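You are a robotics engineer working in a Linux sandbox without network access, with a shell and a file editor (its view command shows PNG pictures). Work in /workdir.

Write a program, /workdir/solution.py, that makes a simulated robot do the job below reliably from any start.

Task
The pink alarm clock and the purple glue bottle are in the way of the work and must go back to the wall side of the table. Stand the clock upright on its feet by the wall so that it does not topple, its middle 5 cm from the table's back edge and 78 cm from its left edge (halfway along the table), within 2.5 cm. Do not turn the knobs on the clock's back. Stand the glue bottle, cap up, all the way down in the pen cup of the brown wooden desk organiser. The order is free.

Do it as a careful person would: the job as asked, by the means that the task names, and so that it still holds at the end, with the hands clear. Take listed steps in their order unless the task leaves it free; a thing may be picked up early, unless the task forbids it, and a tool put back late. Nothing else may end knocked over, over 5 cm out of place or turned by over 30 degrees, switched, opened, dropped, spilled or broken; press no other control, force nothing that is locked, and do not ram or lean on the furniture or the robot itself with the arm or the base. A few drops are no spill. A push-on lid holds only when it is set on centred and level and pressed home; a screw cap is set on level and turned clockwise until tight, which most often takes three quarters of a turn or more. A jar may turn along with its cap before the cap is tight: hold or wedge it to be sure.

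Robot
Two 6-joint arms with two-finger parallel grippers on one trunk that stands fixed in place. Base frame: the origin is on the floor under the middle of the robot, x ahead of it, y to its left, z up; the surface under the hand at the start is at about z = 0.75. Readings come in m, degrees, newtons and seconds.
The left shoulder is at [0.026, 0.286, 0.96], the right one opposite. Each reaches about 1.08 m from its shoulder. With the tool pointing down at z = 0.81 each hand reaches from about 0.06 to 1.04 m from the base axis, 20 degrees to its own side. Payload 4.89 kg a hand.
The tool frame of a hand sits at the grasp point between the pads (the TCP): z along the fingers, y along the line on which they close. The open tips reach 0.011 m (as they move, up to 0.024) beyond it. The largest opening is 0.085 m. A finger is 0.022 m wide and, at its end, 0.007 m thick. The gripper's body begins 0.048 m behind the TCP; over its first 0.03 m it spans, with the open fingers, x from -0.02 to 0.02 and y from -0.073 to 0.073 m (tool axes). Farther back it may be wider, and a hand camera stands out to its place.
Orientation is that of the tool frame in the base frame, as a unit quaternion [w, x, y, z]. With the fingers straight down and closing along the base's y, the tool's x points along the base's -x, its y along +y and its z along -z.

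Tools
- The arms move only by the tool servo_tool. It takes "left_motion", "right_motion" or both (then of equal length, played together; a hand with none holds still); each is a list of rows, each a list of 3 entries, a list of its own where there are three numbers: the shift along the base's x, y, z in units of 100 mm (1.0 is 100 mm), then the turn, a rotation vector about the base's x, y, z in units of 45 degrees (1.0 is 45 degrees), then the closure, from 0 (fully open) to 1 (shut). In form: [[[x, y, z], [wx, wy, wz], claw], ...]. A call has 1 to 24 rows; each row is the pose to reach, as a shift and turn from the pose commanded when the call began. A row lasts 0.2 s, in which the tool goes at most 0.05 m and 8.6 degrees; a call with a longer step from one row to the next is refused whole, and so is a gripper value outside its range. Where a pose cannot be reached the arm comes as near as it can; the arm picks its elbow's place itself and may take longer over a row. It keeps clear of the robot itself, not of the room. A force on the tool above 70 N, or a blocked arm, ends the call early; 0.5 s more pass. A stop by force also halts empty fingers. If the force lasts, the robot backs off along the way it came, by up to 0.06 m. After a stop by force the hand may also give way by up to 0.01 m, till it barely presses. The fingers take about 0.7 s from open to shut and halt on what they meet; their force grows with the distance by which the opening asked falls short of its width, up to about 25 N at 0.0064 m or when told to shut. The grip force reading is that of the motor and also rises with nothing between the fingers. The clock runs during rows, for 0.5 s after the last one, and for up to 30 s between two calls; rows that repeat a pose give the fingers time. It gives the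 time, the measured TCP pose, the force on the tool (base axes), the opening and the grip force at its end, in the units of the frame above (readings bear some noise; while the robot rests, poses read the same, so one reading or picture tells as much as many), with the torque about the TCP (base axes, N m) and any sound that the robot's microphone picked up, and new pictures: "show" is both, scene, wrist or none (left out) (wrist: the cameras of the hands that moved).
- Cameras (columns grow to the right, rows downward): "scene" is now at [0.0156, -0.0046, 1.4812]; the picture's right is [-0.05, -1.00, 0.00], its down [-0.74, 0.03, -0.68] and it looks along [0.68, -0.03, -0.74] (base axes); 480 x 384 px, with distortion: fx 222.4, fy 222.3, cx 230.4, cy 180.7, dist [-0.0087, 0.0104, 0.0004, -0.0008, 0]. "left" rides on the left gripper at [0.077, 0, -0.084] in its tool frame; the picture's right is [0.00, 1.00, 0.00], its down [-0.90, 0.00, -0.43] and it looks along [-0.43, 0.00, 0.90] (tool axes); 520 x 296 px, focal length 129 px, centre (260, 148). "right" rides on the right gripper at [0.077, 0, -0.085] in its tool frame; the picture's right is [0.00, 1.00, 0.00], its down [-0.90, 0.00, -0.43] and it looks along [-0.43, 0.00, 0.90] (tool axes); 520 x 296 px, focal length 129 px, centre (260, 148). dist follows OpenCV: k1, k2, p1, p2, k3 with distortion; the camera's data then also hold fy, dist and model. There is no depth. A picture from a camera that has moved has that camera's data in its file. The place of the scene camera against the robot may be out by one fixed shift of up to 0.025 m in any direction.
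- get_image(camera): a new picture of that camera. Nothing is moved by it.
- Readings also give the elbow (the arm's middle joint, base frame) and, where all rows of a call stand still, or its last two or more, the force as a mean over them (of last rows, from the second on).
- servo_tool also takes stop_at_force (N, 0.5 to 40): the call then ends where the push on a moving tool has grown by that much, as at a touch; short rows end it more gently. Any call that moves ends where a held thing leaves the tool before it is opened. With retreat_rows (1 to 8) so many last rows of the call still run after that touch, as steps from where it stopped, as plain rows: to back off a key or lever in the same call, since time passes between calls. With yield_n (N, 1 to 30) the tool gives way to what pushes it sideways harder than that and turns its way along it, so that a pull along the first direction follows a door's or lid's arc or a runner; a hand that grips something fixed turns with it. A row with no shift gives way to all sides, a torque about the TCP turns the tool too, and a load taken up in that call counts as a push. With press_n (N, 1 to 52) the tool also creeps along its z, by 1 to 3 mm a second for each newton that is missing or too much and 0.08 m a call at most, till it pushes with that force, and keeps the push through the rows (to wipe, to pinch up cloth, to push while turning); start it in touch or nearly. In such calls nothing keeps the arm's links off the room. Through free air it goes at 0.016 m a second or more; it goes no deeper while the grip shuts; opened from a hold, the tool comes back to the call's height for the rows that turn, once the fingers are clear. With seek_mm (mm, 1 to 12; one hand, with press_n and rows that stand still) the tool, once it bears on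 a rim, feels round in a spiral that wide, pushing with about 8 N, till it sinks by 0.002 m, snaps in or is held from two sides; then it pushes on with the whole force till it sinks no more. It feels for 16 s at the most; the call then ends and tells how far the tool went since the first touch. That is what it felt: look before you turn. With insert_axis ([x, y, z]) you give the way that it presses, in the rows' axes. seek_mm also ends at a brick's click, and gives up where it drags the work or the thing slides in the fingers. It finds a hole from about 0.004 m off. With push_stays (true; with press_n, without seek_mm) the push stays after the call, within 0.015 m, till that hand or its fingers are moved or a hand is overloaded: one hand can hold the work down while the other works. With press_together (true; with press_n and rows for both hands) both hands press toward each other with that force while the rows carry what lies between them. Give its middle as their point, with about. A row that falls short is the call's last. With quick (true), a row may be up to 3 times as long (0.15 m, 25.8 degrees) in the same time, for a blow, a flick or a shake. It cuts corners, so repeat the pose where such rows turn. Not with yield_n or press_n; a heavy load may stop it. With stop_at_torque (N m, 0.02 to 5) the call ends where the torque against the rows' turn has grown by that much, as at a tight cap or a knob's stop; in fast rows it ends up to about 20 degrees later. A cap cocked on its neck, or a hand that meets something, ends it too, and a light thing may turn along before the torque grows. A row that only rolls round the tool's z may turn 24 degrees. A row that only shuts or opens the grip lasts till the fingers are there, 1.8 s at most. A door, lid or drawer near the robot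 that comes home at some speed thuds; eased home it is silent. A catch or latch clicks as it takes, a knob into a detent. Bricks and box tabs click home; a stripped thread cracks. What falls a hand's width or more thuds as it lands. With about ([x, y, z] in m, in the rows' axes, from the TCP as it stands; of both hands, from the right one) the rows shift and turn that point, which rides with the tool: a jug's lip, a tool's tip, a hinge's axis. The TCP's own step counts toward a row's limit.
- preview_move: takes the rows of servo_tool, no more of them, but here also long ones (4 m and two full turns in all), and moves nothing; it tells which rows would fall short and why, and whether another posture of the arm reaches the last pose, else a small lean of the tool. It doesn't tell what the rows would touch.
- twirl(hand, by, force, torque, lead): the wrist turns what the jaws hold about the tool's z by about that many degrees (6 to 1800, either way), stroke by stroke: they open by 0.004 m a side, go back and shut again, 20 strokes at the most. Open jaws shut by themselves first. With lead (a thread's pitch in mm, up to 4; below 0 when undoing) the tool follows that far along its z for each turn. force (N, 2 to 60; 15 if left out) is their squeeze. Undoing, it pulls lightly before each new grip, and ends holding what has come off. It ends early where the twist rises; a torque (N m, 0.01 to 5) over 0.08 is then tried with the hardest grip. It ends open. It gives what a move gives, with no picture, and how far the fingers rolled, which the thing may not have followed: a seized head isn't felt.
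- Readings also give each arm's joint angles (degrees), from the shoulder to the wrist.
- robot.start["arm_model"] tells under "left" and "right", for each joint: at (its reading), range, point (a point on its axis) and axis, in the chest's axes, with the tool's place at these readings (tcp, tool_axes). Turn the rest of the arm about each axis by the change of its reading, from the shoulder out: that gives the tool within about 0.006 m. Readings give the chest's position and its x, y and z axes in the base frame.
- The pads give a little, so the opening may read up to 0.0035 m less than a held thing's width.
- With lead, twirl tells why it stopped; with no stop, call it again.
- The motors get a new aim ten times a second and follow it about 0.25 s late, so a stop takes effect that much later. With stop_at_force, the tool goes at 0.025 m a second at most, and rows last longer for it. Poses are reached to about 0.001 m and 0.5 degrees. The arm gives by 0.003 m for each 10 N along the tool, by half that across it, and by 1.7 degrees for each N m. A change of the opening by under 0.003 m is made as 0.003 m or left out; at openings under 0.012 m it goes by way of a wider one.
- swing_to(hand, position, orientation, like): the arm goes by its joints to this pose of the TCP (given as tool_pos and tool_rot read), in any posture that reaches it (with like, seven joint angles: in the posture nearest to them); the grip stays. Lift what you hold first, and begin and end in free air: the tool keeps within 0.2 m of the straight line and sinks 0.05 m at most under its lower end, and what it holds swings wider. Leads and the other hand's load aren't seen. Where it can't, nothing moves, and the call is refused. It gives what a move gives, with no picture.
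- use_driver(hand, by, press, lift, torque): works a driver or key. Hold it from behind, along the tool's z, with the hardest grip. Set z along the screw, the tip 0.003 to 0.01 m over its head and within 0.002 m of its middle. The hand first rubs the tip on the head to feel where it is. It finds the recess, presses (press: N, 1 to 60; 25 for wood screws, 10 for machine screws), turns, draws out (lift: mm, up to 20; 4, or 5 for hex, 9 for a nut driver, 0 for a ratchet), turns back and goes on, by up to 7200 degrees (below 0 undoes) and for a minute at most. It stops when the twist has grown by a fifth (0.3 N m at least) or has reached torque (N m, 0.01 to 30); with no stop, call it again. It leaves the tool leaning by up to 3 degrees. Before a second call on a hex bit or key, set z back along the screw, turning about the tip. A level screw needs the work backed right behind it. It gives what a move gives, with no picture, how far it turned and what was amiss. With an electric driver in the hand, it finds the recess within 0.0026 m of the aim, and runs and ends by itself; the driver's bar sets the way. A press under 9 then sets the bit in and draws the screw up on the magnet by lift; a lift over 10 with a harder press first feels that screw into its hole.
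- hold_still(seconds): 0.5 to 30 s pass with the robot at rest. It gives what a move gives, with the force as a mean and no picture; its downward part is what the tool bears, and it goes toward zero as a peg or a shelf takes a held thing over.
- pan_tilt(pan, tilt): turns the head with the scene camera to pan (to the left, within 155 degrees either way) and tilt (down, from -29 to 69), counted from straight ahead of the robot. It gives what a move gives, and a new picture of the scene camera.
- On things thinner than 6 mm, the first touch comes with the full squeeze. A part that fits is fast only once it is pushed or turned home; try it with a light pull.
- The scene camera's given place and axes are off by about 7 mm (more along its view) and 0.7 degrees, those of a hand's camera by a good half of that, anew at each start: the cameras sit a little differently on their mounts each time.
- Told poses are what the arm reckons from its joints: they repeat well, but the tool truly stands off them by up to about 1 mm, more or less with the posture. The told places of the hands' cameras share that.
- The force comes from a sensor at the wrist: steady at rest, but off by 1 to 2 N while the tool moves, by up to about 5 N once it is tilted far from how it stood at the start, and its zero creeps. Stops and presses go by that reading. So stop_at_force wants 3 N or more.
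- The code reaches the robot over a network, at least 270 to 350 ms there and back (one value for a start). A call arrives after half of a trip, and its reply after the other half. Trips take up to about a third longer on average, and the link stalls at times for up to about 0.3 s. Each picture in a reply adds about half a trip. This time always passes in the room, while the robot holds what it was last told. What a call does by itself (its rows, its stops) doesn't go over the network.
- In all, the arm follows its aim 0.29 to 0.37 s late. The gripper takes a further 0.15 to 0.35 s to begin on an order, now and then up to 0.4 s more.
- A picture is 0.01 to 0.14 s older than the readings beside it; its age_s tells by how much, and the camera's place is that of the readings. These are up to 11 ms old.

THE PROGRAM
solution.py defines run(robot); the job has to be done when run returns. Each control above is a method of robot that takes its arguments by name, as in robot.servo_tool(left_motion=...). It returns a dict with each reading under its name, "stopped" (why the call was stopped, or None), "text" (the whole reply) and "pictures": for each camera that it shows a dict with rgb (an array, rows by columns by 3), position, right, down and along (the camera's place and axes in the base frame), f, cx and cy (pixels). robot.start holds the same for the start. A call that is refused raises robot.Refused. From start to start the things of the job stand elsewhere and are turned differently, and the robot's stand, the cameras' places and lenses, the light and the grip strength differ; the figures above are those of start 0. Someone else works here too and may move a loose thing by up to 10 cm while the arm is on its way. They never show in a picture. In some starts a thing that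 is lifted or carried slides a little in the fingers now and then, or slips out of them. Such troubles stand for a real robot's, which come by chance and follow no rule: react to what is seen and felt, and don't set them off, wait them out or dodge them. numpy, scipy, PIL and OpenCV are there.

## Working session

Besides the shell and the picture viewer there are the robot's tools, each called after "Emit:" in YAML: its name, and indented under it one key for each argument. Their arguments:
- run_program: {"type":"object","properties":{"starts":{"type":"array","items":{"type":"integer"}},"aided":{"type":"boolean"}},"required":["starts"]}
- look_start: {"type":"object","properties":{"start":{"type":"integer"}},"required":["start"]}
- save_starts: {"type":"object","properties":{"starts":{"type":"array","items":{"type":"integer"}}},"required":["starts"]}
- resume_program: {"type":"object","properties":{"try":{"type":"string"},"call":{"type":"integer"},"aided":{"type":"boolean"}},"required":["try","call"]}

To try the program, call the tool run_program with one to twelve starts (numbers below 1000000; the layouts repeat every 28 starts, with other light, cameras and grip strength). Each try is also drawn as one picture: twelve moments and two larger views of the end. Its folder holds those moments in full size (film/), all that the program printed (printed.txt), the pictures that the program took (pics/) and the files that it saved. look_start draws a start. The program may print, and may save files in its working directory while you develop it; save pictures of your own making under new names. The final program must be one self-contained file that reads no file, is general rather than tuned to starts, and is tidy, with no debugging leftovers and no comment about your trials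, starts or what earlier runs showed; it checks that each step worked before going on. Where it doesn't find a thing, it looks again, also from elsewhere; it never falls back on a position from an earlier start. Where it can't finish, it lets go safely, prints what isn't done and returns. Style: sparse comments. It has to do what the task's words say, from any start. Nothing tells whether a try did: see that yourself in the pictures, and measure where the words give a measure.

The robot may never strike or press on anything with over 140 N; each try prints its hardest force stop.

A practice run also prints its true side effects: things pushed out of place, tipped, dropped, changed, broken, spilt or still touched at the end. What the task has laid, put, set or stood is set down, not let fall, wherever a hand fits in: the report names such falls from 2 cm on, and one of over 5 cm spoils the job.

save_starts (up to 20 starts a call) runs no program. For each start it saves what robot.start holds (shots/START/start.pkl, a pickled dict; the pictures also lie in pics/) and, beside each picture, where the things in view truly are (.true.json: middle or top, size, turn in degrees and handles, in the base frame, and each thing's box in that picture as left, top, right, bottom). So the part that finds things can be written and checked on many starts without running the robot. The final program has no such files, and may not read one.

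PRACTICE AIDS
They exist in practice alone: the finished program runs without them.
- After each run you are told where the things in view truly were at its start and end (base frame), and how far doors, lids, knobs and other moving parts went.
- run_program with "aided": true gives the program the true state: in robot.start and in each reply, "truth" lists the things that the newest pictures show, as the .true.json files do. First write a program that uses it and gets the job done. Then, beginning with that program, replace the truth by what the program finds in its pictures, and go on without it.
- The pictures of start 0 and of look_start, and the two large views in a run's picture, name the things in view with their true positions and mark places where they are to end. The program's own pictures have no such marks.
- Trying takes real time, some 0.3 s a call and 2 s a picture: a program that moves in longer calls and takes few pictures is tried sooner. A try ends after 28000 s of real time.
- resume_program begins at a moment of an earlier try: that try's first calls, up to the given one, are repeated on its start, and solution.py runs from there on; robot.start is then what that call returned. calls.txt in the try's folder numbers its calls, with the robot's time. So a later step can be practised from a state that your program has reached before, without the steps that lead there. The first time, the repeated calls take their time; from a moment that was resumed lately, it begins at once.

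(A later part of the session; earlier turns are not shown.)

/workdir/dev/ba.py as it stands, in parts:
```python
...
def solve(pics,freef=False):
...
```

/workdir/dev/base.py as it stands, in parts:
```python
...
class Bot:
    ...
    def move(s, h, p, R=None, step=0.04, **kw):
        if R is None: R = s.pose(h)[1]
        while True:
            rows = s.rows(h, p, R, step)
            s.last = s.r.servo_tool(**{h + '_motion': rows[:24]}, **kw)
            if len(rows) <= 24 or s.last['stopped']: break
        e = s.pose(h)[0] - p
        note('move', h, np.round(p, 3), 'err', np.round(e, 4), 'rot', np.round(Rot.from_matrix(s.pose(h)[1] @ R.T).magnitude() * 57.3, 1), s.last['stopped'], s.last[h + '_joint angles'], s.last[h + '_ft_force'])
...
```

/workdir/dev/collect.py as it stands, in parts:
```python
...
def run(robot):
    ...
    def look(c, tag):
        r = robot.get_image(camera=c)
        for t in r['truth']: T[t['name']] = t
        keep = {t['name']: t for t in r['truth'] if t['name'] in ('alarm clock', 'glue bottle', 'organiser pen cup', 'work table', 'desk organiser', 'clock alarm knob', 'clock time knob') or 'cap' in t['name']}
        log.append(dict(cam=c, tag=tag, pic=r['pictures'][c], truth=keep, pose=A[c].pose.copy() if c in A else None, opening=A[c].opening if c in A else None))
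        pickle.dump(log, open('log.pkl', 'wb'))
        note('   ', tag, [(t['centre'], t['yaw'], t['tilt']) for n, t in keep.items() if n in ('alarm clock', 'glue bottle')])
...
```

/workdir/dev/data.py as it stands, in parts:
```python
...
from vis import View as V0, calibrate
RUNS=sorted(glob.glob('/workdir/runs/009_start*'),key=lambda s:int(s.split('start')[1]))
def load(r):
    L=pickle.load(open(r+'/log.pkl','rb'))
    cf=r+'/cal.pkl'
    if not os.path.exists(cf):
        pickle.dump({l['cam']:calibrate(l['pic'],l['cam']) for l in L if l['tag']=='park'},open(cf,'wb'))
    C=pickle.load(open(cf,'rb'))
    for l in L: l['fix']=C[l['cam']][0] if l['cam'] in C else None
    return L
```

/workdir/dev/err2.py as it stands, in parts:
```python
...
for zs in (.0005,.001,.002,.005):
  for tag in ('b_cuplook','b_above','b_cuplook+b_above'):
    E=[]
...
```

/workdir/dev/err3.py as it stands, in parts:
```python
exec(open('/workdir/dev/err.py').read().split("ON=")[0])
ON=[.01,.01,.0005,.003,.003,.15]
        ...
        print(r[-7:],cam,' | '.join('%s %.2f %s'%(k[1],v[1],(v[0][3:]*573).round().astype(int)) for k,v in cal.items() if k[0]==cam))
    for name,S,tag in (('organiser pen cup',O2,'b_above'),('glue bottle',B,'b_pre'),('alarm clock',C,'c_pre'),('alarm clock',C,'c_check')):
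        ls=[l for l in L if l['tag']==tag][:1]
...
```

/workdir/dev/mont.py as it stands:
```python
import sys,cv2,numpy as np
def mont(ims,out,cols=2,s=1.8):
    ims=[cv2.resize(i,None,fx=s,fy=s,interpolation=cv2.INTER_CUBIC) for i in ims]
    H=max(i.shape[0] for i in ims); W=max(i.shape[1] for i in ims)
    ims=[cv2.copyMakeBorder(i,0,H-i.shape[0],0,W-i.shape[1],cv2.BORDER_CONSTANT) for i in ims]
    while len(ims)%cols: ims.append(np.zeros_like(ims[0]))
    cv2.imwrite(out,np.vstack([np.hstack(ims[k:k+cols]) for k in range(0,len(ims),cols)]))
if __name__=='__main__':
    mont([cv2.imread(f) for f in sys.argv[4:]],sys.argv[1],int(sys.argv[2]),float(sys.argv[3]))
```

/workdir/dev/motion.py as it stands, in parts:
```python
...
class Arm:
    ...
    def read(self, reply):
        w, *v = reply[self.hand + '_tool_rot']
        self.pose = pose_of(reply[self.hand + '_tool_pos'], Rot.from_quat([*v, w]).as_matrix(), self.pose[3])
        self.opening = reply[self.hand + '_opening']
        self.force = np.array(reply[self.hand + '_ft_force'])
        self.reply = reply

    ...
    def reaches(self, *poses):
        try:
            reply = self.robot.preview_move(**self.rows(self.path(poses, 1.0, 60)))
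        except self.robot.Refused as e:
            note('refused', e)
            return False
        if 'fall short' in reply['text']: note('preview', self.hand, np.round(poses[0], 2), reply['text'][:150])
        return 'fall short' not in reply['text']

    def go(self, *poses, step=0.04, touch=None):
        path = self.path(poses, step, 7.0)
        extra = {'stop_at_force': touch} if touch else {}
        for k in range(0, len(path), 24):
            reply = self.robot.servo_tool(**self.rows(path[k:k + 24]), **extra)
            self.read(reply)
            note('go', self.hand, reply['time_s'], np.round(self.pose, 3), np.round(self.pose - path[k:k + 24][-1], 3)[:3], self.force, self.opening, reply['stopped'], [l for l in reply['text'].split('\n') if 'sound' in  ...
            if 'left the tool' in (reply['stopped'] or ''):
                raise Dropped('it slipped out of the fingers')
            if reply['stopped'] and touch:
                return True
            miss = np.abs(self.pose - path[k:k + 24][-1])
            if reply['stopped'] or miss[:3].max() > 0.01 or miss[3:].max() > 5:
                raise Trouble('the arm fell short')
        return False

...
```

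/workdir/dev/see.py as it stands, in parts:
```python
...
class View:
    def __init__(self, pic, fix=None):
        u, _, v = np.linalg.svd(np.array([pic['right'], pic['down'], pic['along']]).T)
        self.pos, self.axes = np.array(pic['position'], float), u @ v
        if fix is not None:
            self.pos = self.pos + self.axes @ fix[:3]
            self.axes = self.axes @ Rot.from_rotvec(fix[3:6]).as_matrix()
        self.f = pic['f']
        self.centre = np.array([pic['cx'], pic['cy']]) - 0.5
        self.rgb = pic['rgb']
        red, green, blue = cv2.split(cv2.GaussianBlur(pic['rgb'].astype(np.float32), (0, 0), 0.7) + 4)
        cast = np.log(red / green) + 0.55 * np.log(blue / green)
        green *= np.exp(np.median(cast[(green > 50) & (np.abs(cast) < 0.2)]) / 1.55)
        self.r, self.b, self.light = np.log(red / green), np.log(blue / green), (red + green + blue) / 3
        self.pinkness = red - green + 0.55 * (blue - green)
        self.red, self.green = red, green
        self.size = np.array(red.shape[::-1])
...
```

```bash
cd /workdir; cat > dev/main.py <<'E'
"""Stands the glue bottle in the organiser's pen cup and the alarm clock by the wall.

A place is a 4 x 4 frame in base coordinates; a thing's z is its up, its x points away from its front.
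"""
import cv2
import numpy as np
from scipy.ndimage import map_coordinates, uniform_filter
from scipy.optimize import least_squares
from scipy.spatial.transform import Rotation

TABLE_Z = 0.75
FROM_BACK, FROM_LEFT = 0.05, 0.78
FULL_OPENING = 0.085
ATTEMPTS = 8
UP = np.array([0.0, 0.0, 1.0])
SIDE = {'left': 1, 'right': -1}


class Trouble(Exception):
    pass


class Dropped(Trouble):
    pass


# Geometry

def unit(v):
    return v / np.linalg.norm(v, axis=-1, keepdims=True)


def frame(point=(0, 0, 0), yaw=0.0, pitch=0.0, turn=(0, 0, 0)):
    out = np.eye(4)
    out[:3, :3] = (Rotation.from_rotvec(turn) * Rotation.from_euler('ZY', [yaw, pitch], degrees=True)).as_matrix()
    out[:3, 3] = point
    return out


def tool(point, yaw, lean):
    """A hand that leans by so many degrees from straight down toward the heading yaw."""
    return frame(point, yaw, 180 - lean)


def placed(place, points):
    return np.asarray(points) @ place[:3, :3].T + place[:3, 3]


def moved(place, by=(0, 0, 0), turn=(0, 0, 0), back=0.0):
    out = frame(turn=turn) @ place
    out[:3, 3] = place[:3, 3] + by - back * place[:3, 2]
    return out


def at_height(place, z):
    return moved(place, UP * (z - place[2, 3]))


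def change(old, new):
    return new[:3, 3] - old[:3, 3], Rotation.from_matrix(new[:3, :3] @ old[:3, :3].T).as_rotvec()


def apart(old, new):
    shift, turn = change(old, new)
    return np.linalg.norm(shift) + 0.04 * np.linalg.norm(turn)


def tilt(place):
    return np.degrees(np.arccos(np.clip(place[2, 2], -1, 1)))


def lathe(profile, place=np.eye(4)):
    """Points on a round body, from (height, radius) pairs in mm."""
    t = np.linspace(0, 2 * np.pi, 36, endpoint=False)
    rings = [np.c_[r * np.cos(t), r * np.sin(t), np.full(len(t), z)] for z, r in profile]
    return placed(place, np.concatenate(rings) / 1000)


# Pictures

def sample(image, uv):
    return map_coordinates(image, [uv[..., 1], uv[..., 0]], order=1, mode='nearest')


class Camera:
    def __init__(self, place, picture, fix=np.zeros(6)):
        self.place = place @ frame(fix[:3], turn=fix[3:6])
        self.position = self.place[:3, 3]
        self.f, self.centre = picture['f'], np.array([picture['cx'], picture['cy']]) - 0.5
        self.size = np.array(picture['rgb'].shape[1::-1])

    def project(self, points):
        q = (points - self.position) @ self.place[:3, :3]
        return q[..., :2] / np.maximum(q[..., 2:], 1e-3) * self.f + self.centre

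    def on_level(self, uv, z):
        ray = self.place[:3, :3] @ np.r_[(uv - self.centre) / self.f, 1]
        return self.position + ray * (z - self.position[2]) / min(ray[2], -1e-3)

    def shows(self, uv):
        return ((uv > 2) & (uv < self.size - 3)).all(-1)


def camera_place(position, right, down, along):
    u, _, v = np.linalg.svd(np.c_[right, down, along])
    return frame(position, turn=Rotation.from_matrix(u @ v).as_rotvec())


class View(Camera):
    """A picture with its colour cast taken out; r and b are the logs of red and blue over green."""

    def __init__(self, picture, fix=np.zeros(6)):
        super().__init__(camera_place(*(picture[k] for k in ('position', 'right', 'down', 'along'))), picture, fix)
        red, green, blue = cv2.split(cv2.GaussianBlur(picture['rgb'].astype(np.float32), (0, 0), 0.7) + 4)
        cast = np.log(red / green) + 0.55 * np.log(blue / green)
        plain = cast[(green > 50) & (np.abs(cast) < 0.2)]
        self.green = green * np.exp(np.median(plain) / 1.55 if plain.size else 0)
        self.r, self.b = np.log(red / self.green), np.log(blue / self.green)
        self.light = (red + self.green + blue) / 3
        self.pinkness = red - self.green + 0.55 * (blue - self.green)


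FINGER_EDGES = np.array([
    [9.95, -49.0, 8.76, 9.86, -42.6, 8.7], [10.18, -42.03, 9.29, -11.81, -42.3, 9.17],
    [-11.51, -43.15, 8.98, -11.52, -43.11, -28.52], [11.88, -71.9, -58.14, 12.32, -73.97, -37.72],
    [10.08, -14.46, -48.71, 10.09, -6.74, -48.72], [10.14, -7.12, -48.93, 10.14, -0.12, -50.82],
    [6.99, -56.01, -28.17, 6.97, -55.78, -2.89]]).reshape(-1, 2, 3) / 1000
MOUNT = {hand: camera_place([0.0769, 0, z], [0, 1, 0], [-0.9025, 0, -0.4307], [-0.4307, 0, 0.9025])
         for hand, z in (('left', -0.0845), ('right', -0.0859))}


def calibrate(picture, hand):
    """How the hand's camera is off its told place, from the open fingers, and the share of their edges that agree."""
    grey = cv2.GaussianBlur(picture['rgb'].astype(np.float32).mean(2), (0, 0), 0.8) + 20
    edges = np.concatenate([FINGER_EDGES, FINGER_EDGES[:, ::-1] * [1, -1, 1]])
    t = np.linspace(0.2, 0.8, 6)[:, None]
    points = (edges[:, :1] * (1 - t) + edges[:, 1:] * t).reshape(-1, 3)
    ahead = points + 1e-3 * np.repeat(edges[:, 1] - edges[:, 0], len(t), 0)

    def outline(fix):
        camera = Camera(MOUNT[hand], picture, fix)
        uv = camera.project(points)
        return uv, unit(camera.project(ahead) - uv)[:, ::-1] * [1, -1]

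    def miss(fix):
        off = ((outline(fix)[0] - found) * normals).sum(1) + fix[6]
        return np.r_[off[clear] / 0.2, fix[3:6] / 0.006, fix[6] / 0.2]

    normals = outline(np.zeros(6))[1]
    shifts = np.mgrid[-14:15, -14:15, -14:15].reshape(3, -1).T / 1000
    uv = Camera(MOUNT[hand], picture).project(points - (shifts @ MOUNT[hand][:3, :3].T)[:, None])
    rise = np.log(sample(grey, uv + 2.5 * normals) / sample(grey, uv - 2.5 * normals))
    fix = np.r_[shifts[np.clip(rise, -0.2, 0.5).mean(1).argmax()], 0, 0, 0, 0]
    for reach in (4, 3, 2):
        uv, normals = outline(fix)
        steps = np.arange(-reach, reach + 0.01, 0.25)
        line, half = uv[:, None] + normals[:, None] * steps[:, None], 0.75 * normals[:, None]
        rise = sample(grey, line + half) - sample(grey, line - half)
        weight = np.clip(rise - 0.7 * rise.max(1, keepdims=True), 0, None) + 1e-9
        found = uv + normals * (weight @ steps / weight.sum(1))[:, None]
        clear = (rise.max(1) > 6) & (uv[:, 1] < len(grey) - 4)
        fix = least_squares(miss, fix, loss='soft_l1', x_scale=[1e-3] * 6 + [0.1]).x
    return fix[:6], (np.abs(miss(fix)[:-4]) < 2.5).sum() / len(points)


def table_edge(view, axis, across, along):
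    """Where, within across, the warm wood gives way to something plain along a base axis; None if nowhere."""
    u, v = np.arange(*across, 0.001), np.arange(*along, 0.002)
    grid = np.meshgrid(u, v, indexing='ij')
    uv = view.project(np.dstack([grid[axis], grid[1 - axis], np.full(grid[0].shape, TABLE_Z)]))

    def mean(values, first, last):
        return np.roll(uniform_filter(values, (last - first + 1, 5)), -(first + last) // 2, 0)

    def spread(values, first, last):
        return np.sqrt(np.abs(mean(values ** 2, first, last) - mean(values, first, last) ** 2))

    warmth, light = sample(view.r - view.b, uv), np.log(sample(view.light, uv))
    usable = view.shows(uv) & (light > 3.8) & (np.abs(sample(view.r + 0.55 * view.b, uv)) < 0.15)
    edge = ((mean(usable * 1.0, -20, 40) > 0.99) & (mean(warmth, -20, -4) > 0.2)
            & (spread(warmth, 10, 40) < 0.035) & (spread(light, -20, 20) < 0.15))
    votes = (np.clip(mean(warmth, -12, -2) - mean(warmth, 2, 12) - 0.04, 0, 0.2) * edge).sum(1)
    votes[:20] = votes[-40:] = 0
    if votes.max() < 0.5:
        return None
    weight = np.clip(votes - 0.6 * votes.max(), 0, None) * (np.abs(u - u[votes.argmax()]) < 0.01)
    return weight @ u / weight.sum()


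# Things

class Thing:
    """A union of convex parts whose outline is matched to pictures."""

    face = None

    def hulls(self, view, place):
        parts = list(self.parts)
        facing = unit(view.position - place[:3, 3]) @ place[:3, 0]
        if self.face is not None and abs(facing) > 0.3:
            parts.append(self.face * [-np.sign(facing), 1, 1])
        hulls = []
        for part in parts:
            uv = view.project(placed(place, part))
            corners = cv2.convexHull(uv.astype(np.float32), returnPoints=False)[:, 0]
            hulls.append((part[corners], uv[corners]))
        return hulls

    def outline(self, view, place):
        """Points of the thing on its outline in the view, and the outward directions there."""
        hulls, solid = self.hulls(view, place), len(self.parts)
        sides = [np.roll(uv, -1, 0) - uv + 1e-9 for _, uv in hulls]
        outward = [unit(side)[:, ::-1] * [1, -1] for side in sides]
        points, normals = [], []
        for i, (part, uv) in enumerate(hulls):
            length = np.r_[0, np.cumsum(np.linalg.norm(sides[i], axis=1))]
            at = np.interp(np.arange(0, length[-1], max(1.5, length[-1] / 150)), length, np.arange(len(length)))
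            k, t = at.astype(int), (at % 1)[:, None]
            here = uv[k] + sides[i][k] * t
            free = view.shows(here)
            for j in range(solid):
                if j != i < solid:
                    free &= ((here[:, None] - hulls[j][1]) * outward[j]).sum(2).max(1) > 1.5
            points.append((part[k] * (1 - t) + np.roll(part, -1, 0)[k] * t)[free])
            normals.append(outward[i][k][free] * (1 if i < solid else -1))
        return np.concatenate(points), np.concatenate(normals)

    def edges(self, view, place, reach):
        """The outline's points that have an edge within reach pixels, with those edges."""
        points, normals = self.outline(view, place)
        uv = view.project(placed(place, points))
        steps = np.arange(-reach - 1.5, reach + 1.6, 0.25)
        line, half = uv[:, None] + normals[:, None] * steps[:, None], 0.75 * normals[:, None]
        contrast = self.contrast(view)
        fall = sample(contrast, line - half) - sample(contrast, line + half)
        inside = sample(self.colour(view) * 1.0, line - 2.5 * half) > 0.3
        peak = (fall * inside * (np.abs(steps) <= reach)).argmax(1)
        height = fall[np.arange(len(peak)), peak]
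        weight = np.clip(fall - 0.6 * height[:, None], 0, None) * (np.abs(steps - steps[peak, None]) <= 1.5) + 1e-9
        found = uv + normals * (weight @ steps / weight.sum(1))[:, None]
        good = (peak > 0) & (height > 3)
        return points[good], normals[good], found[good], len(points)

    def fit(self, views, guess, slack):
        """The place near guess whose outline lies on the edges, and the share of the outline that does.

        slack tells how far it may shift along (m) and turn about (rad) the base's axes.
        """
        def place(x):
            return moved(guess, *np.split(x * slack, 2))

        def miss(x):
            at = place(x)
            return np.concatenate([((view.project(placed(at, points)) - found) * normals).sum(1)
                                   for view, (points, normals, found, _) in zip(views, seen)])

        x = np.zeros(6)
        for reach in (6, 4, 3, 2, 1.5, 1.5):
            seen = [self.edges(view, place(x), reach) for view in views]
            for _ in range(3):
                off = miss(x)
                slope = np.array([miss(x + d) - off for d in np.eye(6) * 1e-3]) * 1e3
                weighted = slope / (1 + (off / (0.3 * reach)) ** 2)
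                x = x - np.linalg.solve(weighted @ slope.T + np.eye(6), weighted @ off + x)
        return place(x), (np.abs(miss(x)) < 1).sum() / max(1, sum(s[3] for s in seen))

    def slack(self, place):
        if tilt(place) < 20:
            return np.array([0.01, 0.01, 0.0005, 0.003, 0.003, 0.15])
        return np.array([0.01, 0.01, 0.004, 0.1, 0.1, 0.15])

    def pattern(self, view, place):
        """Weights that reward the thing's colour inside its outline and punish it around, and their corner."""
        hulls = [uv for _, uv in self.hulls(view, place)]
        rim = int(np.clip(np.sqrt(cv2.contourArea(hulls[0].astype(np.float32))) / 5, 3, 12))
        corner = np.floor(np.concatenate(hulls).min(0)).astype(int) - rim
        size = np.ceil(np.concatenate(hulls).max(0)).astype(int) + rim + 1 - corner
        if (size > view.size).any():
            return None, corner
        inside = np.zeros(size[::-1], np.uint8)
        for i, uv in enumerate(hulls):
            cv2.fillConvexPoly(inside, np.round((uv - corner) * 16).astype(np.int32), int(i < len(self.parts)), shift=4)
        around = cv2.dilate(inside, np.ones((2 * rim + 1,) * 2, np.uint8)) - inside
        return np.float32(inside / max(1, inside.sum()) - around / max(1, around.sum())), corner

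    def match(self, view, mask, place, roam):
        """The best score of the pattern within roam pixels of place, and where that is."""
        weights, corner = self.pattern(view, place)
        if weights is None:
            return -1.0, place
        size = np.array(weights.shape[::-1]) + 2 * roam
        window = cv2.warpAffine(mask, np.float32(np.c_[np.eye(2), roam - corner]), tuple(map(int, size)))
        _, score, _, best = cv2.minMaxLoc(cv2.matchTemplate(window, weights, cv2.TM_CCORR))
        point = view.on_level(view.project(place[:3, 3]) + best - roam, place[2, 3])
        return score, moved(place, point - place[:3, 3])

    def search(self, view, near=None):
        """The resting place that best explains a patch of the thing's colour; None if none does."""
        mask = np.float32(self.patch(view))
        _, _, stats, middles = cv2.connectedComponentsWithStats(np.uint8(mask))
        guesses = []
        for (*_, width, height, area), middle in zip(stats[1:], middles[1:]):
            point = view.on_level(middle, self.rests[0][2, 3])
            if not 0.1 < point[0] < 1.3 or (near is not None and np.linalg.norm(point - near[:3, 3]) > 0.25):
                continue
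            if area < (0.025 * view.f / np.linalg.norm(point - view.position)) ** 2:
                continue
            for rest in self.rests:
                place = moved(rest, view.on_level(middle, rest[2, 3]) - rest[:3, 3])
                place = self.match(view, mask, place, int(max(width, height) // 2 + 2))[1]
                guesses.append(self.match(view, mask, place, 3))
        guesses.sort(key=lambda guess: -guess[0])
        standing = [place for _, place in guesses if tilt(place) < 20]
        lying = [place for _, place in guesses if tilt(place) >= 20]
        best, best_score = None, 0.45
        for guess in standing[:3] + lying[:3]:
            place, agreement = self.fit([view], guess, self.slack(guess))
            score = (self.match(view, mask, place, 0)[0] + agreement) / 2 - 0.05 * (tilt(guess) >= 20)
            if score > best_score:
                best, best_score = place, score
        return best


class Bottle(Thing):
    name = 'the glue bottle'
    height, carry_height, ajar = 0.068, 0.165, 0.055
    parts = [lathe([(-67.6, 12.8), (-65.6, 14.75), (32, 14.75), (39.3, 12.6), (46.6, 8.5)]),
             lathe([(46.6, 7.8), (63.3, 7.8), (76, 4.2)])]
    rests = [frame(UP * (TABLE_Z + height))] + [frame(UP * (TABLE_Z + 0.015), yaw, 90) for yaw in range(0, 360, 15)]

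    def colour(self, view):
        return (view.r + 0.55 * view.b > 0.2) & (view.r < 0.8)

    def patch(self, view):
        mauve = np.uint8(self.colour(view) & (view.r < 0.68) & (view.b > -0.45 * view.r))
        return cv2.morphologyEx(mauve, cv2.MORPH_OPEN, np.ones((3, 3), np.uint8))

    def contrast(self, view):
        return view.pinkness - 0.7 * view.green

    def grips(self, place):
        # The tips go just past the axis and just below the shoulder, to stay clear of the cup's rim and the pens.
        for spin in range(-105, 106, 15):
            for lean in (45, 35, 55):
                yield Grip(place @ frame(yaw=spin), moved(tool([0.006, 0, 0.033], 0, lean), back=0.022),
                           width=0.03, squeeze=0.03, cost=abs(lean - 45) / 8)


class Clock(Thing):
    name = 'the alarm clock'
    height, carry_height, ajar = 0.061, 0.08, FULL_OPENING
    middle = np.array([0.003, 0, 0])
    dome = [(0, 18.5), (4.7, 17.4), (8.7, 14.2), (11.8, 9.3), (13.4, 3.2)]
    parts = [lathe([(-24, 37.7), (-23.1, 39.8), (-21, 40.7), (19, 37.5), (21, 35.5)], frame(pitch=90)),
             lathe(dome, frame([-0.0011, 0.0232, 0.0359], 90, 31)),
             lathe(dome, frame([-0.0011, -0.0232, 0.0359], -90, 31))]
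    face = lathe([(-21.2, 31.3)], frame(pitch=90))
    rests = ([frame(UP * (TABLE_Z + 0.061), yaw) for yaw in range(-90, 90, 15)]
             + [frame(UP * (TABLE_Z + 0.03), yaw, 90) for yaw in range(0, 360, 15)])

    def colour(self, view):
        return (view.r > 0.5) & (view.b > 0.16 * view.r)

    patch = colour

    def contrast(self, view):
        return view.pinkness

    def grips(self, place):
        # Standing, it is taken lightly by the bells; lying, firmly by the case. Both are far from the knobs.
        point, squeeze = ([0.003, 0, 0.0255], 0.004) if tilt(place) < 20 else ([-0.006, 0, 0.003], 0.08)
        for spin in (0, 180):
            for lean in (50, 42, 34, 58):
                yield Grip(place @ frame(yaw=spin), tool(point, 0, lean),
                           width=0.0825, squeeze=squeeze, cost=abs(lean - 50) / 8)


class Organiser(Thing):
    name = 'the desk organiser'
    parts = [np.array([[x, y, z] for x in (-28.5, 30) for y in (-74.8, 73.6) for z in (-46, 46.5)]) / 1000]
    rests = [frame(UP * (TABLE_Z + 0.046), yaw) for yaw in range(-60, 61, 15)]
    cup_floor = np.array([0, 0.0465, -0.042])

    def colour(self, view):
        return (view.r > 0.25) & (view.b < -0.7 * view.r) & (view.green < 75)

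    patch = colour

    def contrast(self, view):
        return -view.light


BOTTLE, CLOCK, ORGANISER = Bottle(), Clock(), Organiser()


class Grip:
    """A way to take a thing: the hand's place, and held, the thing's place in the hand."""

    def __init__(self, place, hand, width, squeeze, cost):
        hand = place @ hand
        tip = placed(hand, [[x, 0, 0.024] for x in (-0.011, 0.011)])[:, 2].min()
        self.hand = moved(hand, UP * max(0, TABLE_Z + 0.003 - tip))
        self.held = np.linalg.inv(self.hand) @ place
        self.width, self.squeeze = width, squeeze
        self.cost = cost + 10 * abs(hand[2, 1])
        self.possible = hand[2, 2] < -0.45 and abs(hand[2, 1]) < 0.5

    def hand_for(self, place):
        return place @ np.linalg.inv(self.held)


# Arms

class Arm:
    def __init__(self, robot, hand):
        self.robot, self.hand = robot, hand
        self.asked, self.holding = FULL_OPENING, None
        self.fix, self.fix_quality = np.zeros(6), 0.5
        self.shoulder = np.array([0.06, 0.42 * SIDE[hand], 0.96])
        self.rest = tool([0.7, 0.52 * SIDE[hand], 1.1], 0, 45)
        self.read(robot.start)

    def read(self, reply):
        w, *v = reply[self.hand + '_tool_rot']
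        self.place = frame(reply[self.hand + '_tool_pos'], turn=Rotation.from_quat([*v, w]).as_rotvec())
        self.opening = reply[self.hand + '_opening']

    def path(self, places, step, swing):
        path, last = [], self.place
        for place in places:
            shift, turn = change(last, place)
            n = int(np.ceil(max(1, np.linalg.norm(shift) / step, np.degrees(np.linalg.norm(turn)) / swing)))
            path += [moved(last, shift * k / n, turn * k / n) for k in range(1, n + 1)]
            last = place
        return path

    def rows(self, path):
        claw = float(np.clip(1 - self.asked / FULL_OPENING, 0, 1))
        changes = [change(self.place, place) for place in path]
        return {self.hand + '_motion': [[(shift * 10).tolist(), (turn * 4 / np.pi).tolist(), claw]
                                        for shift, turn in changes]}

    def reaches(self, *places):
        try:
            return 'fall short' not in self.robot.preview_move(**self.rows(self.path(places, 1.0, 60)))['text']
        except self.robot.Refused:
            return False

    def send(self, path, **options):
        try:
            reply = self.robot.servo_tool(**self.rows(path), **options)
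        except self.robot.Refused as error:
            raise Trouble(f'a move was refused: {error}')
        self.read(reply)
        if self.holding and ('left the tool' in (reply['stopped'] or '') or self.opening < self.least_opening):
            self.holding = None
            raise Dropped('it slipped out of the fingers')
        return reply['stopped']

    def go(self, *places, step=0.04, touch=None):
        """Moves through the places; with touch (N), tells whether a touch ended the move."""
        path = self.path(places, step, 7)
        for first in range(0, len(path), 24):
            piece = path[first:first + 24]
            stopped = self.send(piece, **({'stop_at_force': touch} if touch else {}))
            if stopped and touch:
                return True
            if stopped or apart(self.place, piece[-1]) > 0.012:
                raise Trouble('the arm could not finish a move')
        return False

    def open(self, opening=FULL_OPENING):
        self.asked, self.holding = opening, None
        self.send([self.place] * 3)

    def take(self, grip):
        self.asked = grip.width - grip.squeeze
        self.send([self.place] * 3)
        self.least_opening = grip.width - min(0.006, 0.7 * grip.squeeze)
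        if not self.least_opening < self.opening < grip.width + 0.004:
            raise Trouble('the fingers did not close on it')
        self.holding = grip

    def look(self):
        picture = self.robot.get_image(camera=self.hand)['pictures'][self.hand]
        if self.fix_quality < 0.97 and self.opening > FULL_OPENING - 0.001:
            fix, quality = calibrate(picture, self.hand)
            if quality > self.fix_quality:
                self.fix, self.fix_quality = fix, quality
        return View(picture, self.fix)

    def park(self):
        if apart(self.place, self.rest) > 0.01:
            self.go(at_height(self.place, max(self.place[2, 3], 1.03)), self.rest)

    def strain(self, hand):
        """How awkward a place of the hand is: the wrist likes to be ahead of the trunk at half stretch."""
        wrist = placed(hand, [0.1, 0, -0.242])
        return ((np.linalg.norm(wrist - self.shoulder) - 0.55) / 0.2) ** 2 + 20 * max(0, 0.2 - wrist[0])


# The job

class Job:
    def __init__(self, robot):
        self.robot = robot
        self.arms = [Arm(robot, hand) for hand in SIDE]
        self.places = {}

    def park(self):
        for arm in self.arms:
            arm.park()

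    def views(self):
        """Looks from one place after another, for as long as the caller goes on asking."""
        self.park()
        for pan, down in ((0, 47), (20, 55), (-20, 55)):
            yield View(self.robot.pan_tilt(pan=pan, tilt=down)['pictures']['scene'])
        for arm in self.arms:
            for x, y in ((0.45, 0.35), (0.45, 0.05), (0.8, 0.05), (0.8, 0.35)):
                lookout = tool([x, y * SIDE[arm.hand], 1.05], 0, 0)
                if arm.reaches(lookout):
                    arm.go(lookout)
                    yield arm.look()
            arm.park()

    def locate(self, thing):
        for view in self.views():
            place = thing.search(view)
            if place is not None:
                self.places[thing] = place
                return place
        raise Trouble(f'{thing.name} was not found')

    def clock_goal(self):
        """Measures the table's left edge, then its back edge where the clock is to stand."""
        arm = self.arms[0]
        self.park()

        def measure(lookouts, axis, across, along):
            for lookout in lookouts:
                if arm.reaches(lookout):
                    arm.go(lookout)
                    edge = table_edge(arm.look(), axis, across, along)
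                    if edge is not None:
                        return edge
            raise Trouble("the table's edge was not found")

        left = measure([tool([x, y, 1.03], 0, 10) for x, y in ((0.7, 0.75), (0.6, 0.9), (0.6, 0.6))],
                       1, (0.4, 1.2), (0.45, 1.0))
        y = left - FROM_LEFT
        back = measure([tool([x, y + aside, 1.0], 0, 25) for x, aside in ((0.85, 0), (0.85, 0.55), (0.75, 0.3))],
                       0, (0.8, 1.3), (y - 0.4, left))
        return np.array([back - FROM_BACK, y, TABLE_Z + CLOCK.height])

    def plan(self, thing, place, goal):
        """The arm and the grip that take the thing from place to goal most easily."""
        others = [other[:2, 3] for key, other in self.places.items() if key is not thing]

        def cost(option):
            arm, grip = option
            hand = placed(grip.hand, [[0, 0, 0.02], [0.04, 0, -0.06], [0.077, 0, -0.1], [0.077, 0, -0.16]])[:, :2]
            crowding = sum(max(0, 0.11 - np.linalg.norm(hand - other, axis=1).min()) for other in others)
            swing = np.linalg.norm(change(grip.hand, grip.hand_for(goal))[1])
            return grip.cost + arm.strain(grip.hand) + arm.strain(grip.hand_for(goal)) + swing + 100 * crowding

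        options = [(arm, grip) for arm in self.arms for grip in thing.grips(place) if grip.possible]
        for arm, grip in sorted(options, key=cost)[:60]:
            for other in self.arms:
                if other is not arm:
                    other.park()
            if arm.reaches(*self.approach(grip), *self.route(thing, grip, goal), grip.hand_for(goal)):
                return arm, grip
        raise Trouble('it is out of reach')

    @staticmethod
    def approach(grip):
        return moved(grip.hand, UP * 0.1, back=0.07), moved(grip.hand, back=0.065), grip.hand

    @staticmethod
    def route(thing, grip, goal):
        """Up, upright, and across to just short of the goal."""
        above = moved(grip.hand_for(goal), UP * thing.carry_height)
        lifted = at_height(grip.hand, max(above[2, 3], grip.hand[2, 3] + 0.03))
        upright = np.cross((lifted @ grip.held)[:3, 2], UP)
        upright *= np.radians(tilt(lifted @ grip.held)) / max(np.linalg.norm(upright), 1e-9)
        return lifted, moved(lifted, turn=upright), moved(above, -0.07 * goal[:3, 0])

    @staticmethod
    def same_grip(thing, place, grip):
        return min(thing.grips(place), key=lambda new: apart(grip.hand, new.hand))

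    def pick(self, thing, place, goal):
        """Takes the thing, looking anew at each stage of the approach, and carries it to just short of the goal."""
        for _ in range(4):
            arm, planned = self.plan(thing, place, goal)
            arm.go(self.approach(planned)[0])
            above = arm.look()
            place = thing.search(above, near=place)
            if place is None:
                raise Trouble('it is no longer where it was seen')
            grip = self.same_grip(thing, place, planned)
            if apart(planned.hand, grip.hand) < 0.035:
                break
        else:
            raise Trouble('its place stays unclear')
        arm.open(thing.ajar)
        arm.go(self.approach(grip)[1], step=0.03)
        near = arm.look()
        place, agreement = thing.fit([above, near], place, thing.slack(place))
        self.confirm(thing, near, place)
        grip = self.same_grip(thing, place, grip)
        arm.go(*self.approach(grip)[1:], step=0.012)
        self.confirm(thing, arm.look(), place)
        arm.take(grip)
        lifted, *onward = self.route(thing, grip, goal)
        arm.go(lifted, step=0.025)
        arm.go(*onward)
        return arm, grip

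    @staticmethod
    def confirm(thing, view, place):
        seen, agreement = thing.fit([view], place, thing.slack(place))
        if agreement < 0.3 or np.linalg.norm(change(place, seen)[0]) > 0.005:
            raise Trouble('it has been moved')

    @staticmethod
    def see_held(thing, arm, view):
        """Measures how the thing now sits in the fingers."""
        grip = arm.holding
        place, agreement = thing.fit([view], arm.place @ grip.held, np.array([0.005] * 3 + [0.06] * 3))
        if agreement < 0.25:
            raise Trouble('it does not sit in the fingers as it should')
        grip.held = np.linalg.inv(arm.place) @ place

    @staticmethod
    def lower(arm, goal, force):
        """Lowers the held thing on to goal by touch; tells by how much it stopped short."""
        hand = arm.holding.hand_for(goal)
        if not (arm.go(moved(hand, UP * 0.015), step=0.005, touch=force)
                or arm.go(moved(hand, UP * -0.012), step=0.0025, touch=force)):
            raise Trouble('nothing was felt under it')
        return arm.place[2, 3] - hand[2, 3]

    @staticmethod
    def let_go(arm, opening):
        arm.open(opening)
        arm.go(moved(arm.place, back=0.07), step=0.012)
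        arm.open()

    def put_bottle(self):
        def seat(organiser, spot=(0.001, 0.005)):
            # The pens take up the front and the right of the cup.
            return organiser @ frame(ORGANISER.cup_floor + [*spot, BOTTLE.height], yaw=-15)

        organiser = self.locate(ORGANISER)
        arm, grip = self.pick(BOTTLE, self.locate(BOTTLE), seat(organiser))
        organiser = ORGANISER.search(arm.look(), near=organiser)
        if organiser is None:
            raise Trouble('the organiser is no longer where it was seen')
        for spot in ((0.001, 0.005), (0.001, 0.005), (0.0, 0.002), (0.003, 0.007), (-0.002, 0.006), (0.004, 0.003)):
            arm.go(moved(grip.hand_for(seat(organiser, spot)), UP * 0.148), step=0.02)
            view = arm.look()
            self.see_held(BOTTLE, arm, view)
            organiser, agreement = ORGANISER.fit([view], organiser, ORGANISER.slack(organiser))
            if agreement < 0.35:
                raise Trouble('the organiser has been moved')
            goal = seat(organiser, spot)
            arm.go(moved(grip.hand_for(goal), UP * 0.14), step=0.01)
            if self.lower(arm, goal, 4) < 0.008:
                break
            arm.go(moved(grip.hand_for(goal), UP * 0.14), step=0.015)
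        else:
            raise Trouble('it does not go down into the cup')
        self.let_go(arm, 0.038)
        place, agreement = BOTTLE.fit([arm.look()], goal, np.array([0.002, 0.002, 0.01, 0.03, 0.03, 0.001]))
        self.places[BOTTLE] = place
        if agreement < 0.15 or place[2, 3] > goal[2, 3] + 0.008:
            raise Trouble('it is not seen all the way down in the cup')

    def put_clock(self):
        middle = self.clock_goal()

        def stand(spot=(0.01, 0.004)):
            # A little toward the wall, the feet stay clear of what lies in front.
            return frame(middle - CLOCK.middle + [*spot, 0])

        arm, grip = self.pick(CLOCK, self.locate(CLOCK), stand())
        for spot in ((0.01, 0.004), (0.015, 0), (0.01, 0.004), (0.003, -0.002), (0.012, 0.011)):
            goal = stand(spot)
            for height in (0.07, 0.05):
                arm.go(moved(grip.hand_for(goal), UP * height), step=0.015)
                self.see_held(CLOCK, arm, arm.look())
            arm.go(moved(grip.hand_for(goal), UP * 0.045), step=0.01)
            if self.lower(arm, goal, 3.5) < 0.004:
                break
        else:
            raise Trouble('there is no free spot for its feet')
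        self.let_go(arm, FULL_OPENING)
        place, agreement = CLOCK.fit([arm.look()], goal, np.array([0.01, 0.01, 0.003, 0.05, 0.05, 0.15]))
        self.places[CLOCK] = place
        if agreement < 0.4 or tilt(place) > 6 or np.linalg.norm((placed(place, CLOCK.middle) - middle)[:2]) > 0.021:
            raise Trouble('it is not seen upright at its place')

    def recover(self):
        """Sets down what is still held where it was taken, and brings the hands clear."""
        for arm in self.arms:
            grip = arm.holding
            try:
                if grip:
                    over = at_height(grip.hand, 1.04)
                    arm.go(at_height(arm.place, 1.04), over, moved(grip.hand, UP * 0.03), step=0.03)
                    arm.go(moved(grip.hand, UP * -0.01), step=0.004, touch=4)
            except Trouble:
                pass
            try:
                if arm.place[2, 3] < 1.0:
                    self.let_go(arm, min(FULL_OPENING, max(arm.asked, arm.opening + 0.01)))
                arm.open()
                arm.park()
            except Trouble:
                pass

    def attempt(self, step, what):
        for _ in range(ATTEMPTS):
            try:
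                return step()
            except Trouble as trouble:
                reason = trouble
                print(f'{what}: {reason}')
            self.recover()
        print(f'Not done: {what} ({reason}).')


def run(robot):
    job = Job(robot)
    job.attempt(job.prepare, 'getting ready')
    job.attempt(job.put_bottle, 'standing the glue bottle in the pen cup')
    job.attempt(job.put_clock, 'standing the alarm clock by the wall')
    job.recover()
E
python3 - <<'E'
s=open('/workdir/dev/main.py').read()
s=s.replace('''    def views(self):''','''    def prepare(self):
        self.park()
        for arm in self.arms:
            arm.look()
        self.locate(CLOCK)

    def views(self):''')
open('/workdir/dev/main.py','w').write(s)
E
cat > dev/off.py <<'E'
import pickle,glob,sys,os,time,numpy as np,cv2
sys.path[:0]=['/workdir/dev','/workdir']
import main as M
from main import *
from mont import mont
np.set_printoptions(precision=1,suppress=True,linewidth=200)
RUNS=sorted(glob.glob('/workdir/runs/009_start*'),key=lambda s:int(s.split('start')[1]))
def load(r):
    L=pickle.load(open(r+'/log.pkl','rb')); cf=r+'/cal2.pkl'
    if not os.path.exists(cf):
        C={}
        for l in L:
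            if l['tag'] in('park','b_back','c_hover') and C.get(l['cam'],(0,0))[1]<.97: C[l['cam']]=calibrate(l['pic'],l['cam'])
        pickle.dump(C,open(cf,'wb'))
    C=pickle.load(open(cf,'rb'))
    for l in L: l['fix']=C[l['cam']][0] if l['cam'] in C else np.zeros(6)
    return L
NAME={CLOCK:'alarm clock',BOTTLE:'glue bottle',ORGANISER:'organiser pen cup'}
def tru(T,thing):
    t=T.get(NAME[thing])
    if not t: return None
    if thing is CLOCK: return frame(t['centre'],t['yaw']+90)@frame([-0.003,0,-0.010])
    if thing is BOTTLE: return frame(t['centre'])
    return frame(t['top'],t['yaw']+90)@frame([0,-0.0465,0.042])
def draw(view,rgb,thing,place):
    p,n=thing.outline(view,place); uv=view.project(placed(place,p))
    c=view.project(place[:3,3]); half=max(20,np.abs(uv-c).max()*1.4) if len(uv) else 40; s=190/half
    A=np.array([[s,0,190-s*c[0]],[0,s,190-s*c[1]]])
    im=cv2.warpAffine(np.ascontiguousarray(rgb[:,:,::-1]),A,(380,380),flags=cv2.INTER_CUBIC)
    for u in uv: cv2.circle(im,tuple((A@np.r_[u,1]).round().astype(int)),1,(0,255,0),-1)
    for u in thing.edges(view,place,2)[2]: cv2.circle(im,tuple((A@np.r_[u,1]).round().astype(int)),1,(255,255,0),-1)
    return im
E
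cat > dev/t_search.py <<'E'
exec(open('/workdir/dev/off.py').read())
D=[load(r) for r in RUNS]
for thing,tags in ((CLOCK,['scene','c_hover','end']),(BOTTLE,['scene','b_hover']),(ORGANISER,['scene','b_cuplook'])):
    for tag in tags:
        out=[];t0=time.time()
        for L in D:
            ls=[l for l in L if l['tag']==tag][:1]
            if not ls: continue
            l=ls[0]; p=tru(l['truth'],thing); v=View(l['pic'],l['fix'])
            s=thing.search(v,None if l['cam']=='scene' else p)
            out.append('none' if s is None else '%.0f/%.0f/%.0f'%(np.linalg.norm(change(p,s)[0])*1000,tilt(s),np.degrees(change(p,s)[1][2])))
        print(thing.name,tag,out,'%.2f'%((time.time()-t0)/len(out)))
for L in D:
    l=[l for l in L if l['tag']=='corner'][0]; v=View(l['pic'],l['fix']); tx,ty,_=l['truth']['work table']['centre']
    a,b=table_edge(v,1,(0.4,1.2),(0.45,1.0)),table_edge(v,0,(0.8,1.3),(ty-.4,ty+.78))
    print(a and round((a-ty-.78)*1000,1),b and round((b-tx-.3985)*1000,1),end=' | ')
E
python3 dev/t_search.py
```

```text
the alarm clock scene ['24/0/0', '23/0/3', '4/0/1', '12/0/2', '12/0/4', '18/0/5', '15/0/3', '11/0/5', '14/0/1', '8/0/3'] 0.15
the alarm clock c_hover ['1/0/-0', '1/0/0', '2/0/0', '1/0/-1', '1/0/-0', '2/0/0', '1/0/-0', '1/0/-0', '1/0/0', '3/0/1'] 0.17
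the alarm clock end ['none', '173/90/12', '12/0/13', '13/0/10', 'none', '133/91/10', '33/0/-2', '139/90/12', '139/90/0', 'none'] 0.16
the glue bottle scene ['21/0/-0', '23/0/-0', '3/0/0', '12/0/-1', '11/0/0', '17/0/0', '13/0/-0', '8/0/-0', '11/0/-0', '10/0/-0'] 0.20
the glue bottle b_hover ['1/0/-4', '1/0/1', '1/0/-6', '1/0/2', '1/0/0', '1/0/0', '2/0/-0', '2/0/1', '2/0/-4', '0/0/-1'] 0.09
the desk organiser scene ['37/0/-0', '40/0/0', '17/0/4', '22/0/1', '19/0/1', '16/0/-0', '33/0/2', '24/0/0', '18/0/2', '19/0/3'] 0.07
the desk organiser b_cuplook ['1/0/-0', '1/0/0', '1/0/-0', '1/0/-0', '1/0/0', '1/0/-0', '2/0/-0', '1/0/0', '1/0/-0'] 0.10
-0.6 -2.3 | -1.4 -3.0 | -2.6 2.5 | -0.5 -2.9 | -0.4 -1.5 | -0.9 -0.0 | -1.3 -5.2 | -1.0 -2.4 | -0.8 -2.2 | -0.5 1.0 | 
```

```bash
cd /workdir; cat > dev/hook.py <<'E'


# ---- development hook ----
import pickle as _pk
def note(*a):
    with open('notes.txt', 'a') as f, np.printoptions(suppress=True, linewidth=250, precision=4): print(*a, file=f)
def _d(p):
    if p is None: return None
    return '%s yaw %.1f tilt %.1f' % (np.round(p[:3, 3], 4), np.degrees(np.arctan2(-p[0, 1], p[1, 1])), tilt(p))
def _wrap(cls, name, show, static=False):
    f = getattr(cls, name)
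    def g(*a, **k):
        _depth[0] += 1
        try: r = f(*a, **k)
        finally: _depth[0] -= 1
        s = show(a, r)
        if s: note('  ', name, s)
        return r
    setattr(cls, name, staticmethod(g) if static else g)
_depth = [0]
import inspect as _in
_wrap(Thing, 'search', lambda a, r: f'{a[0].name} {_d(r)}')
_wrap(Thing, 'fit', lambda a, r: None if any(f.function == 'search' for f in _in.stack(0)[:6]) else f'{a[0].name} {_d(r[0])} q {r[1]:.2f} moved {np.round(change(a[2], r[0])[0] * 1000, 1)} {np.round(np.degrees(change(a[2], r[0])[1]), 1)}')
_wrap(Job, 'plan', lambda a, r: f'{r[0].hand} {_d(r[1].hand)}')
_wrap(Job, 'clock_goal', lambda a, r: f'{r}')
_wrap(Job, 'lower', lambda a, r: f'gap {r:.4f}', True)
_te, _cal = table_edge, calibrate
def table_edge(*a):
    r = _te(*a); note('   edge', a[1], r); return r
def calibrate(*a):
    r = _cal(*a); note('   calibrate', a[1], r[1]); return r
class _Proxy:
    def __init__(self, robot):
        self._r, self.start, self.Refused, self.log = robot, robot.start, robot.Refused, [('start', None, robot.start)]
    def __getattr__(self, name):
        def call(**k):
            try: r = getattr(self._r, name)(**k)
            except self.Refused as e:
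                self.log.append((name, k, str(e))); note('REFUSED', name, e); raise
            self.log.append((name, k, r))
            if name == 'servo_tool':
                h = 'left' if 'left_motion' in k else 'right'
                note(len(self.log) - 1, 'servo', h, r['time_s'], r[h + '_tool_pos'], r[h + '_ft_force'], r[h + '_opening'], (r['stopped'] or '')[:70], [l for l in r['text'].split('\n') if 'sound' in l or 'heard' in l] or '')
            elif name == 'preview_move':
                if 'fall short' in r['text']: note(len(self.log) - 1, 'preview', list(k), r['text'][:140].replace('\n', ' '))
            else:
                T = {t['name']: t for t in r.get('truth', [])}
                note(len(self.log) - 1, name, k, [(n[:6], T[n]['centre'], T[n]['yaw'], T[n]['tilt']) for n in ('alarm clock', 'glue bottle') if n in T] or '')
            return r
        return call
_run = run
def run(robot):
    p = _Proxy(robot)
    try: _run(p)
    finally: _pk.dump(p.log, open('calls.pkl', 'wb'))
E
cat > mk.sh <<'E'
#!/bin/bash
cd /workdir; cat dev/main.py "$@" > solution.py; python3 -m py_compile solution.py
E
chmod +x mk.sh; ./mk.sh dev/hook.py; df -h /workdir | tail -1
```

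```text
/dev/vda        252G  2.2G   79G   3% /
```

Emit:
run_program:
  starts: [9,14]

```text
start 9: the program ran to its end; ended at 125 s after 68 calls; force stops 0; side effects: none; picture: runs/020_start9/film.png
truly, at the start (base frame, m): alarm clock middle [0.46, -0.091, 0.821], turned -90.0 degrees; work table middle [0.599, 0.12, 0.375], turned -90.0 degrees; glue bottle middle [0.365, 0.145, 0.818], turned 1.0 degrees; organiser pen cup top [0.966, -0.134, 0.754], turned -90.0 degrees; checker power switch middle [0.588, -0.297, 0.791], turned to -12.0 degrees (shut -12.0, open 12.0); checker test key middle [0.588, -0.335, 0.794], slid to -0.0 (shut 0.0, open 0.003); alarm switch middle [0.482, -0.086, 0.831], slid to 0.0 (shut 0.0, open 0.009); clip checker middle [0.615, -0.335, 0.778], turned -90.0 degrees; pass tray middle [0.503, -0.197, 0.763], turned -90.0 degrees; clock alarm knob middle [0.483, -0.075, 0.813], turned to -0.0 degrees (shut 0.0, open 360.0); flexible wire lead middle [0.678, -0.312, 0.754], turned -178.0 degrees; rework tray middle [0.503, -0.377, 0.763], turned -90.0 degrees; flexible wire lead middle [0.691, -0.318, 0.754], turned 179.0 degrees; flexible wire lead middle [0.612, 0.462, 0.754], turned 26.0 degrees; stiff wire lead middle [0.74, 0.382, 0.769], turned -173.0 degrees; glue bottle cap middle [0.365, 0.145, 0.88], turned 1.0 degrees
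truly, at the end (base frame, m): alarm clock middle [0.952, 0.123, 0.821], turned -91.0 degrees; work table middle [0.599, 0.12, 0.375], turned -90.0 degrees; glue bottle middle [0.966, -0.128, 0.822], turned -60.0 degrees; organiser pen cup top [0.966, -0.134, 0.754], turned -90.0 degrees; stiff wire lead middle [0.694, 0.466, 0.775], turned -179.0 degrees; stiff wire lead middle [0.707, 0.449, 0.77], turned -167.0 degrees; stiff wire lead middle [0.727, 0.436, 0.772], turned -168.0 degrees; stiff wire lead middle [0.695, 0.44, 0.77], turned -11.0 degrees; stiff wire lead middle [0.677, 0.453, 0.763], turned 20.0 degrees; stiff wire lead middle [0.715, 0.421, 0.766], turned -35.0 degrees; stiff wire lead middle [0.741, 0.396, 0.765], turned 159.0 degrees; smoky storage box middle [0.835, -0.415, 0.825], turned -90.0 degrees; stiff wire lead middle [0.67, 0.466, 0.762], turned 34.0 degrees; stiff wire lead middle [0.688, 0.444, 0.759], turned -63.0 degrees; stiff wire lead middle [0.74, 0.382, 0.769], turned -173.0 degrees; stiff wire lead middle [0.673, 0.467, 0.755], turned 27.0 degrees
truly, parts that move: checker power switch turns from -12 (shut) to 12 (open) degrees: -12 at the start, -12 to -12 on the way, -12 at the end; checker test key slides from 0 (shut) to 3 (open) mm: -0 at the start, -0 to -0 on the way, -0 at the end; alarm switch slides from 0 (shut) to 9 (open) mm: 0 at the start, 0 to 0 on the way, 0 at the end; clock alarm knob turns from 0 (shut) to 360 (open) degrees: -0 at the start, -0 to -0 on the way, -0 at the end; organiser upper drawer slides from 0 (shut) to 42 (open) mm: 0 at the start, 0 to 0 on the way, 0 at the end; organiser lower drawer slides from 0 (shut) to 42 (open) mm: 0 at the start, 0 to 0 on the way, 0 at the end

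start 14: the program ran to its end; ended at 397 s after 212 calls; force stops 0; side effects: alarm clock was let fall 3 cm into its place; picture: runs/020_start14/film.png
truly, at the start (base frame, m): alarm clock middle [0.46, -0.091, 0.821], turned -90.0 degrees; work table middle [0.599, 0.12, 0.375], turned -90.0 degrees; glue bottle middle [0.268, 0.275, 0.818], turned -103.0 degrees; organiser pen cup top [0.966, -0.134, 0.754], turned -90.0 degrees; checker power switch middle [0.588, -0.297, 0.791], turned to -12.0 degrees (shut -12.0, open 12.0); checker test key middle [0.588, -0.335, 0.794], slid to -0.0 (shut 0.0, open 0.003); flexible wire lead middle [0.678, -0.312, 0.754], turned -178.0 degrees; clip checker middle [0.615, -0.335, 0.778], turned -90.0 degrees; flexible wire lead middle [0.691, -0.318, 0.754], turned 179.0 degrees; retainer clip middle [0.589, 0.219, 0.771], turned 23.0 degrees; flexible wire lead middle [0.73, -0.312, 0.754], turned 173.0 degrees; flexible wire lead middle [0.704, -0.324, 0.754], turned 177.0 degrees; flexible wire lead middle [0.717, -0.33, 0.754], turned 175.0 degrees; flexible wire lead middle [0.612, 0.462, 0.754], turned 26.0 degrees; retainer clip middle [0.594, 0.203, 0.767], turned -91.0 degrees; stiff wire lead middle [0.695, 0.44, 0.77], turned -11.0 degrees
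truly, at the end (base frame, m): alarm clock middle [0.479, -0.103, 0.825], turned -103.0 degrees; work table middle [0.599, 0.12, 0.375], turned -90.0 degrees; glue bottle middle [0.966, -0.13, 0.822], turned 140.0 degrees; organiser pen cup top [0.966, -0.134, 0.754], turned -90.0 degrees; stiff wire lead middle [0.694, 0.466, 0.775], turned -179.0 degrees; stiff wire lead middle [0.707, 0.449, 0.77], turned -167.0 degrees; stiff wire lead middle [0.727, 0.436, 0.772], turned -168.0 degrees; stiff wire lead middle [0.695, 0.44, 0.77], turned -11.0 degrees; stiff wire lead middle [0.694, 0.477, 0.771], turned -176.0 degrees; stiff wire lead middle [0.732, 0.453, 0.767], turned -10.0 degrees; stiff wire lead middle [0.695, 0.45, 0.764], turned 18.0 degrees; stiff wire lead middle [0.677, 0.453, 0.763], turned 20.0 degrees; stiff wire lead middle [0.745, 0.435, 0.769], turned 171.0 degrees; smoky storage box middle [0.835, -0.415, 0.825], turned -90.0 degrees; stiff wire lead middle [0.741, 0.396, 0.765], turned 159.0 degrees; stiff wire lead middle [0.67, 0.466, 0.762], turned 34.0 degrees
truly, parts that move: checker power switch turns from -12 (shut) to 12 (open) degrees: -12 at the start, -12 to -12 on the way, -12 at the end; checker test key slides from 0 (shut) to 3 (open) mm: -0 at the start, -0 to -0 on the way, -0 at the end; organiser upper drawer slides from 0 (shut) to 42 (open) mm: 0 at the start, 0 to 0 on the way, 0 at the end; organiser lower drawer slides from 0 (shut) to 42 (open) mm: 0 at the start, 0 to 0 on the way, 0 at the end
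standing the alarm clock by the wall: it has been moved
standing the alarm clock by the wall: it has been moved
standing the alarm clock by the wall: it has been moved
standing the alarm clock by the wall: it has been moved
standing the alarm clock by the wall: it has been moved
standing the alarm clock by the wall: it has been moved
standing the alarm clock by the wall: it slipped out of the fingers
standing the alarm clock by the wall: it has been moved
Not done: standing the alarm clock by the wall (it has been moved).
```

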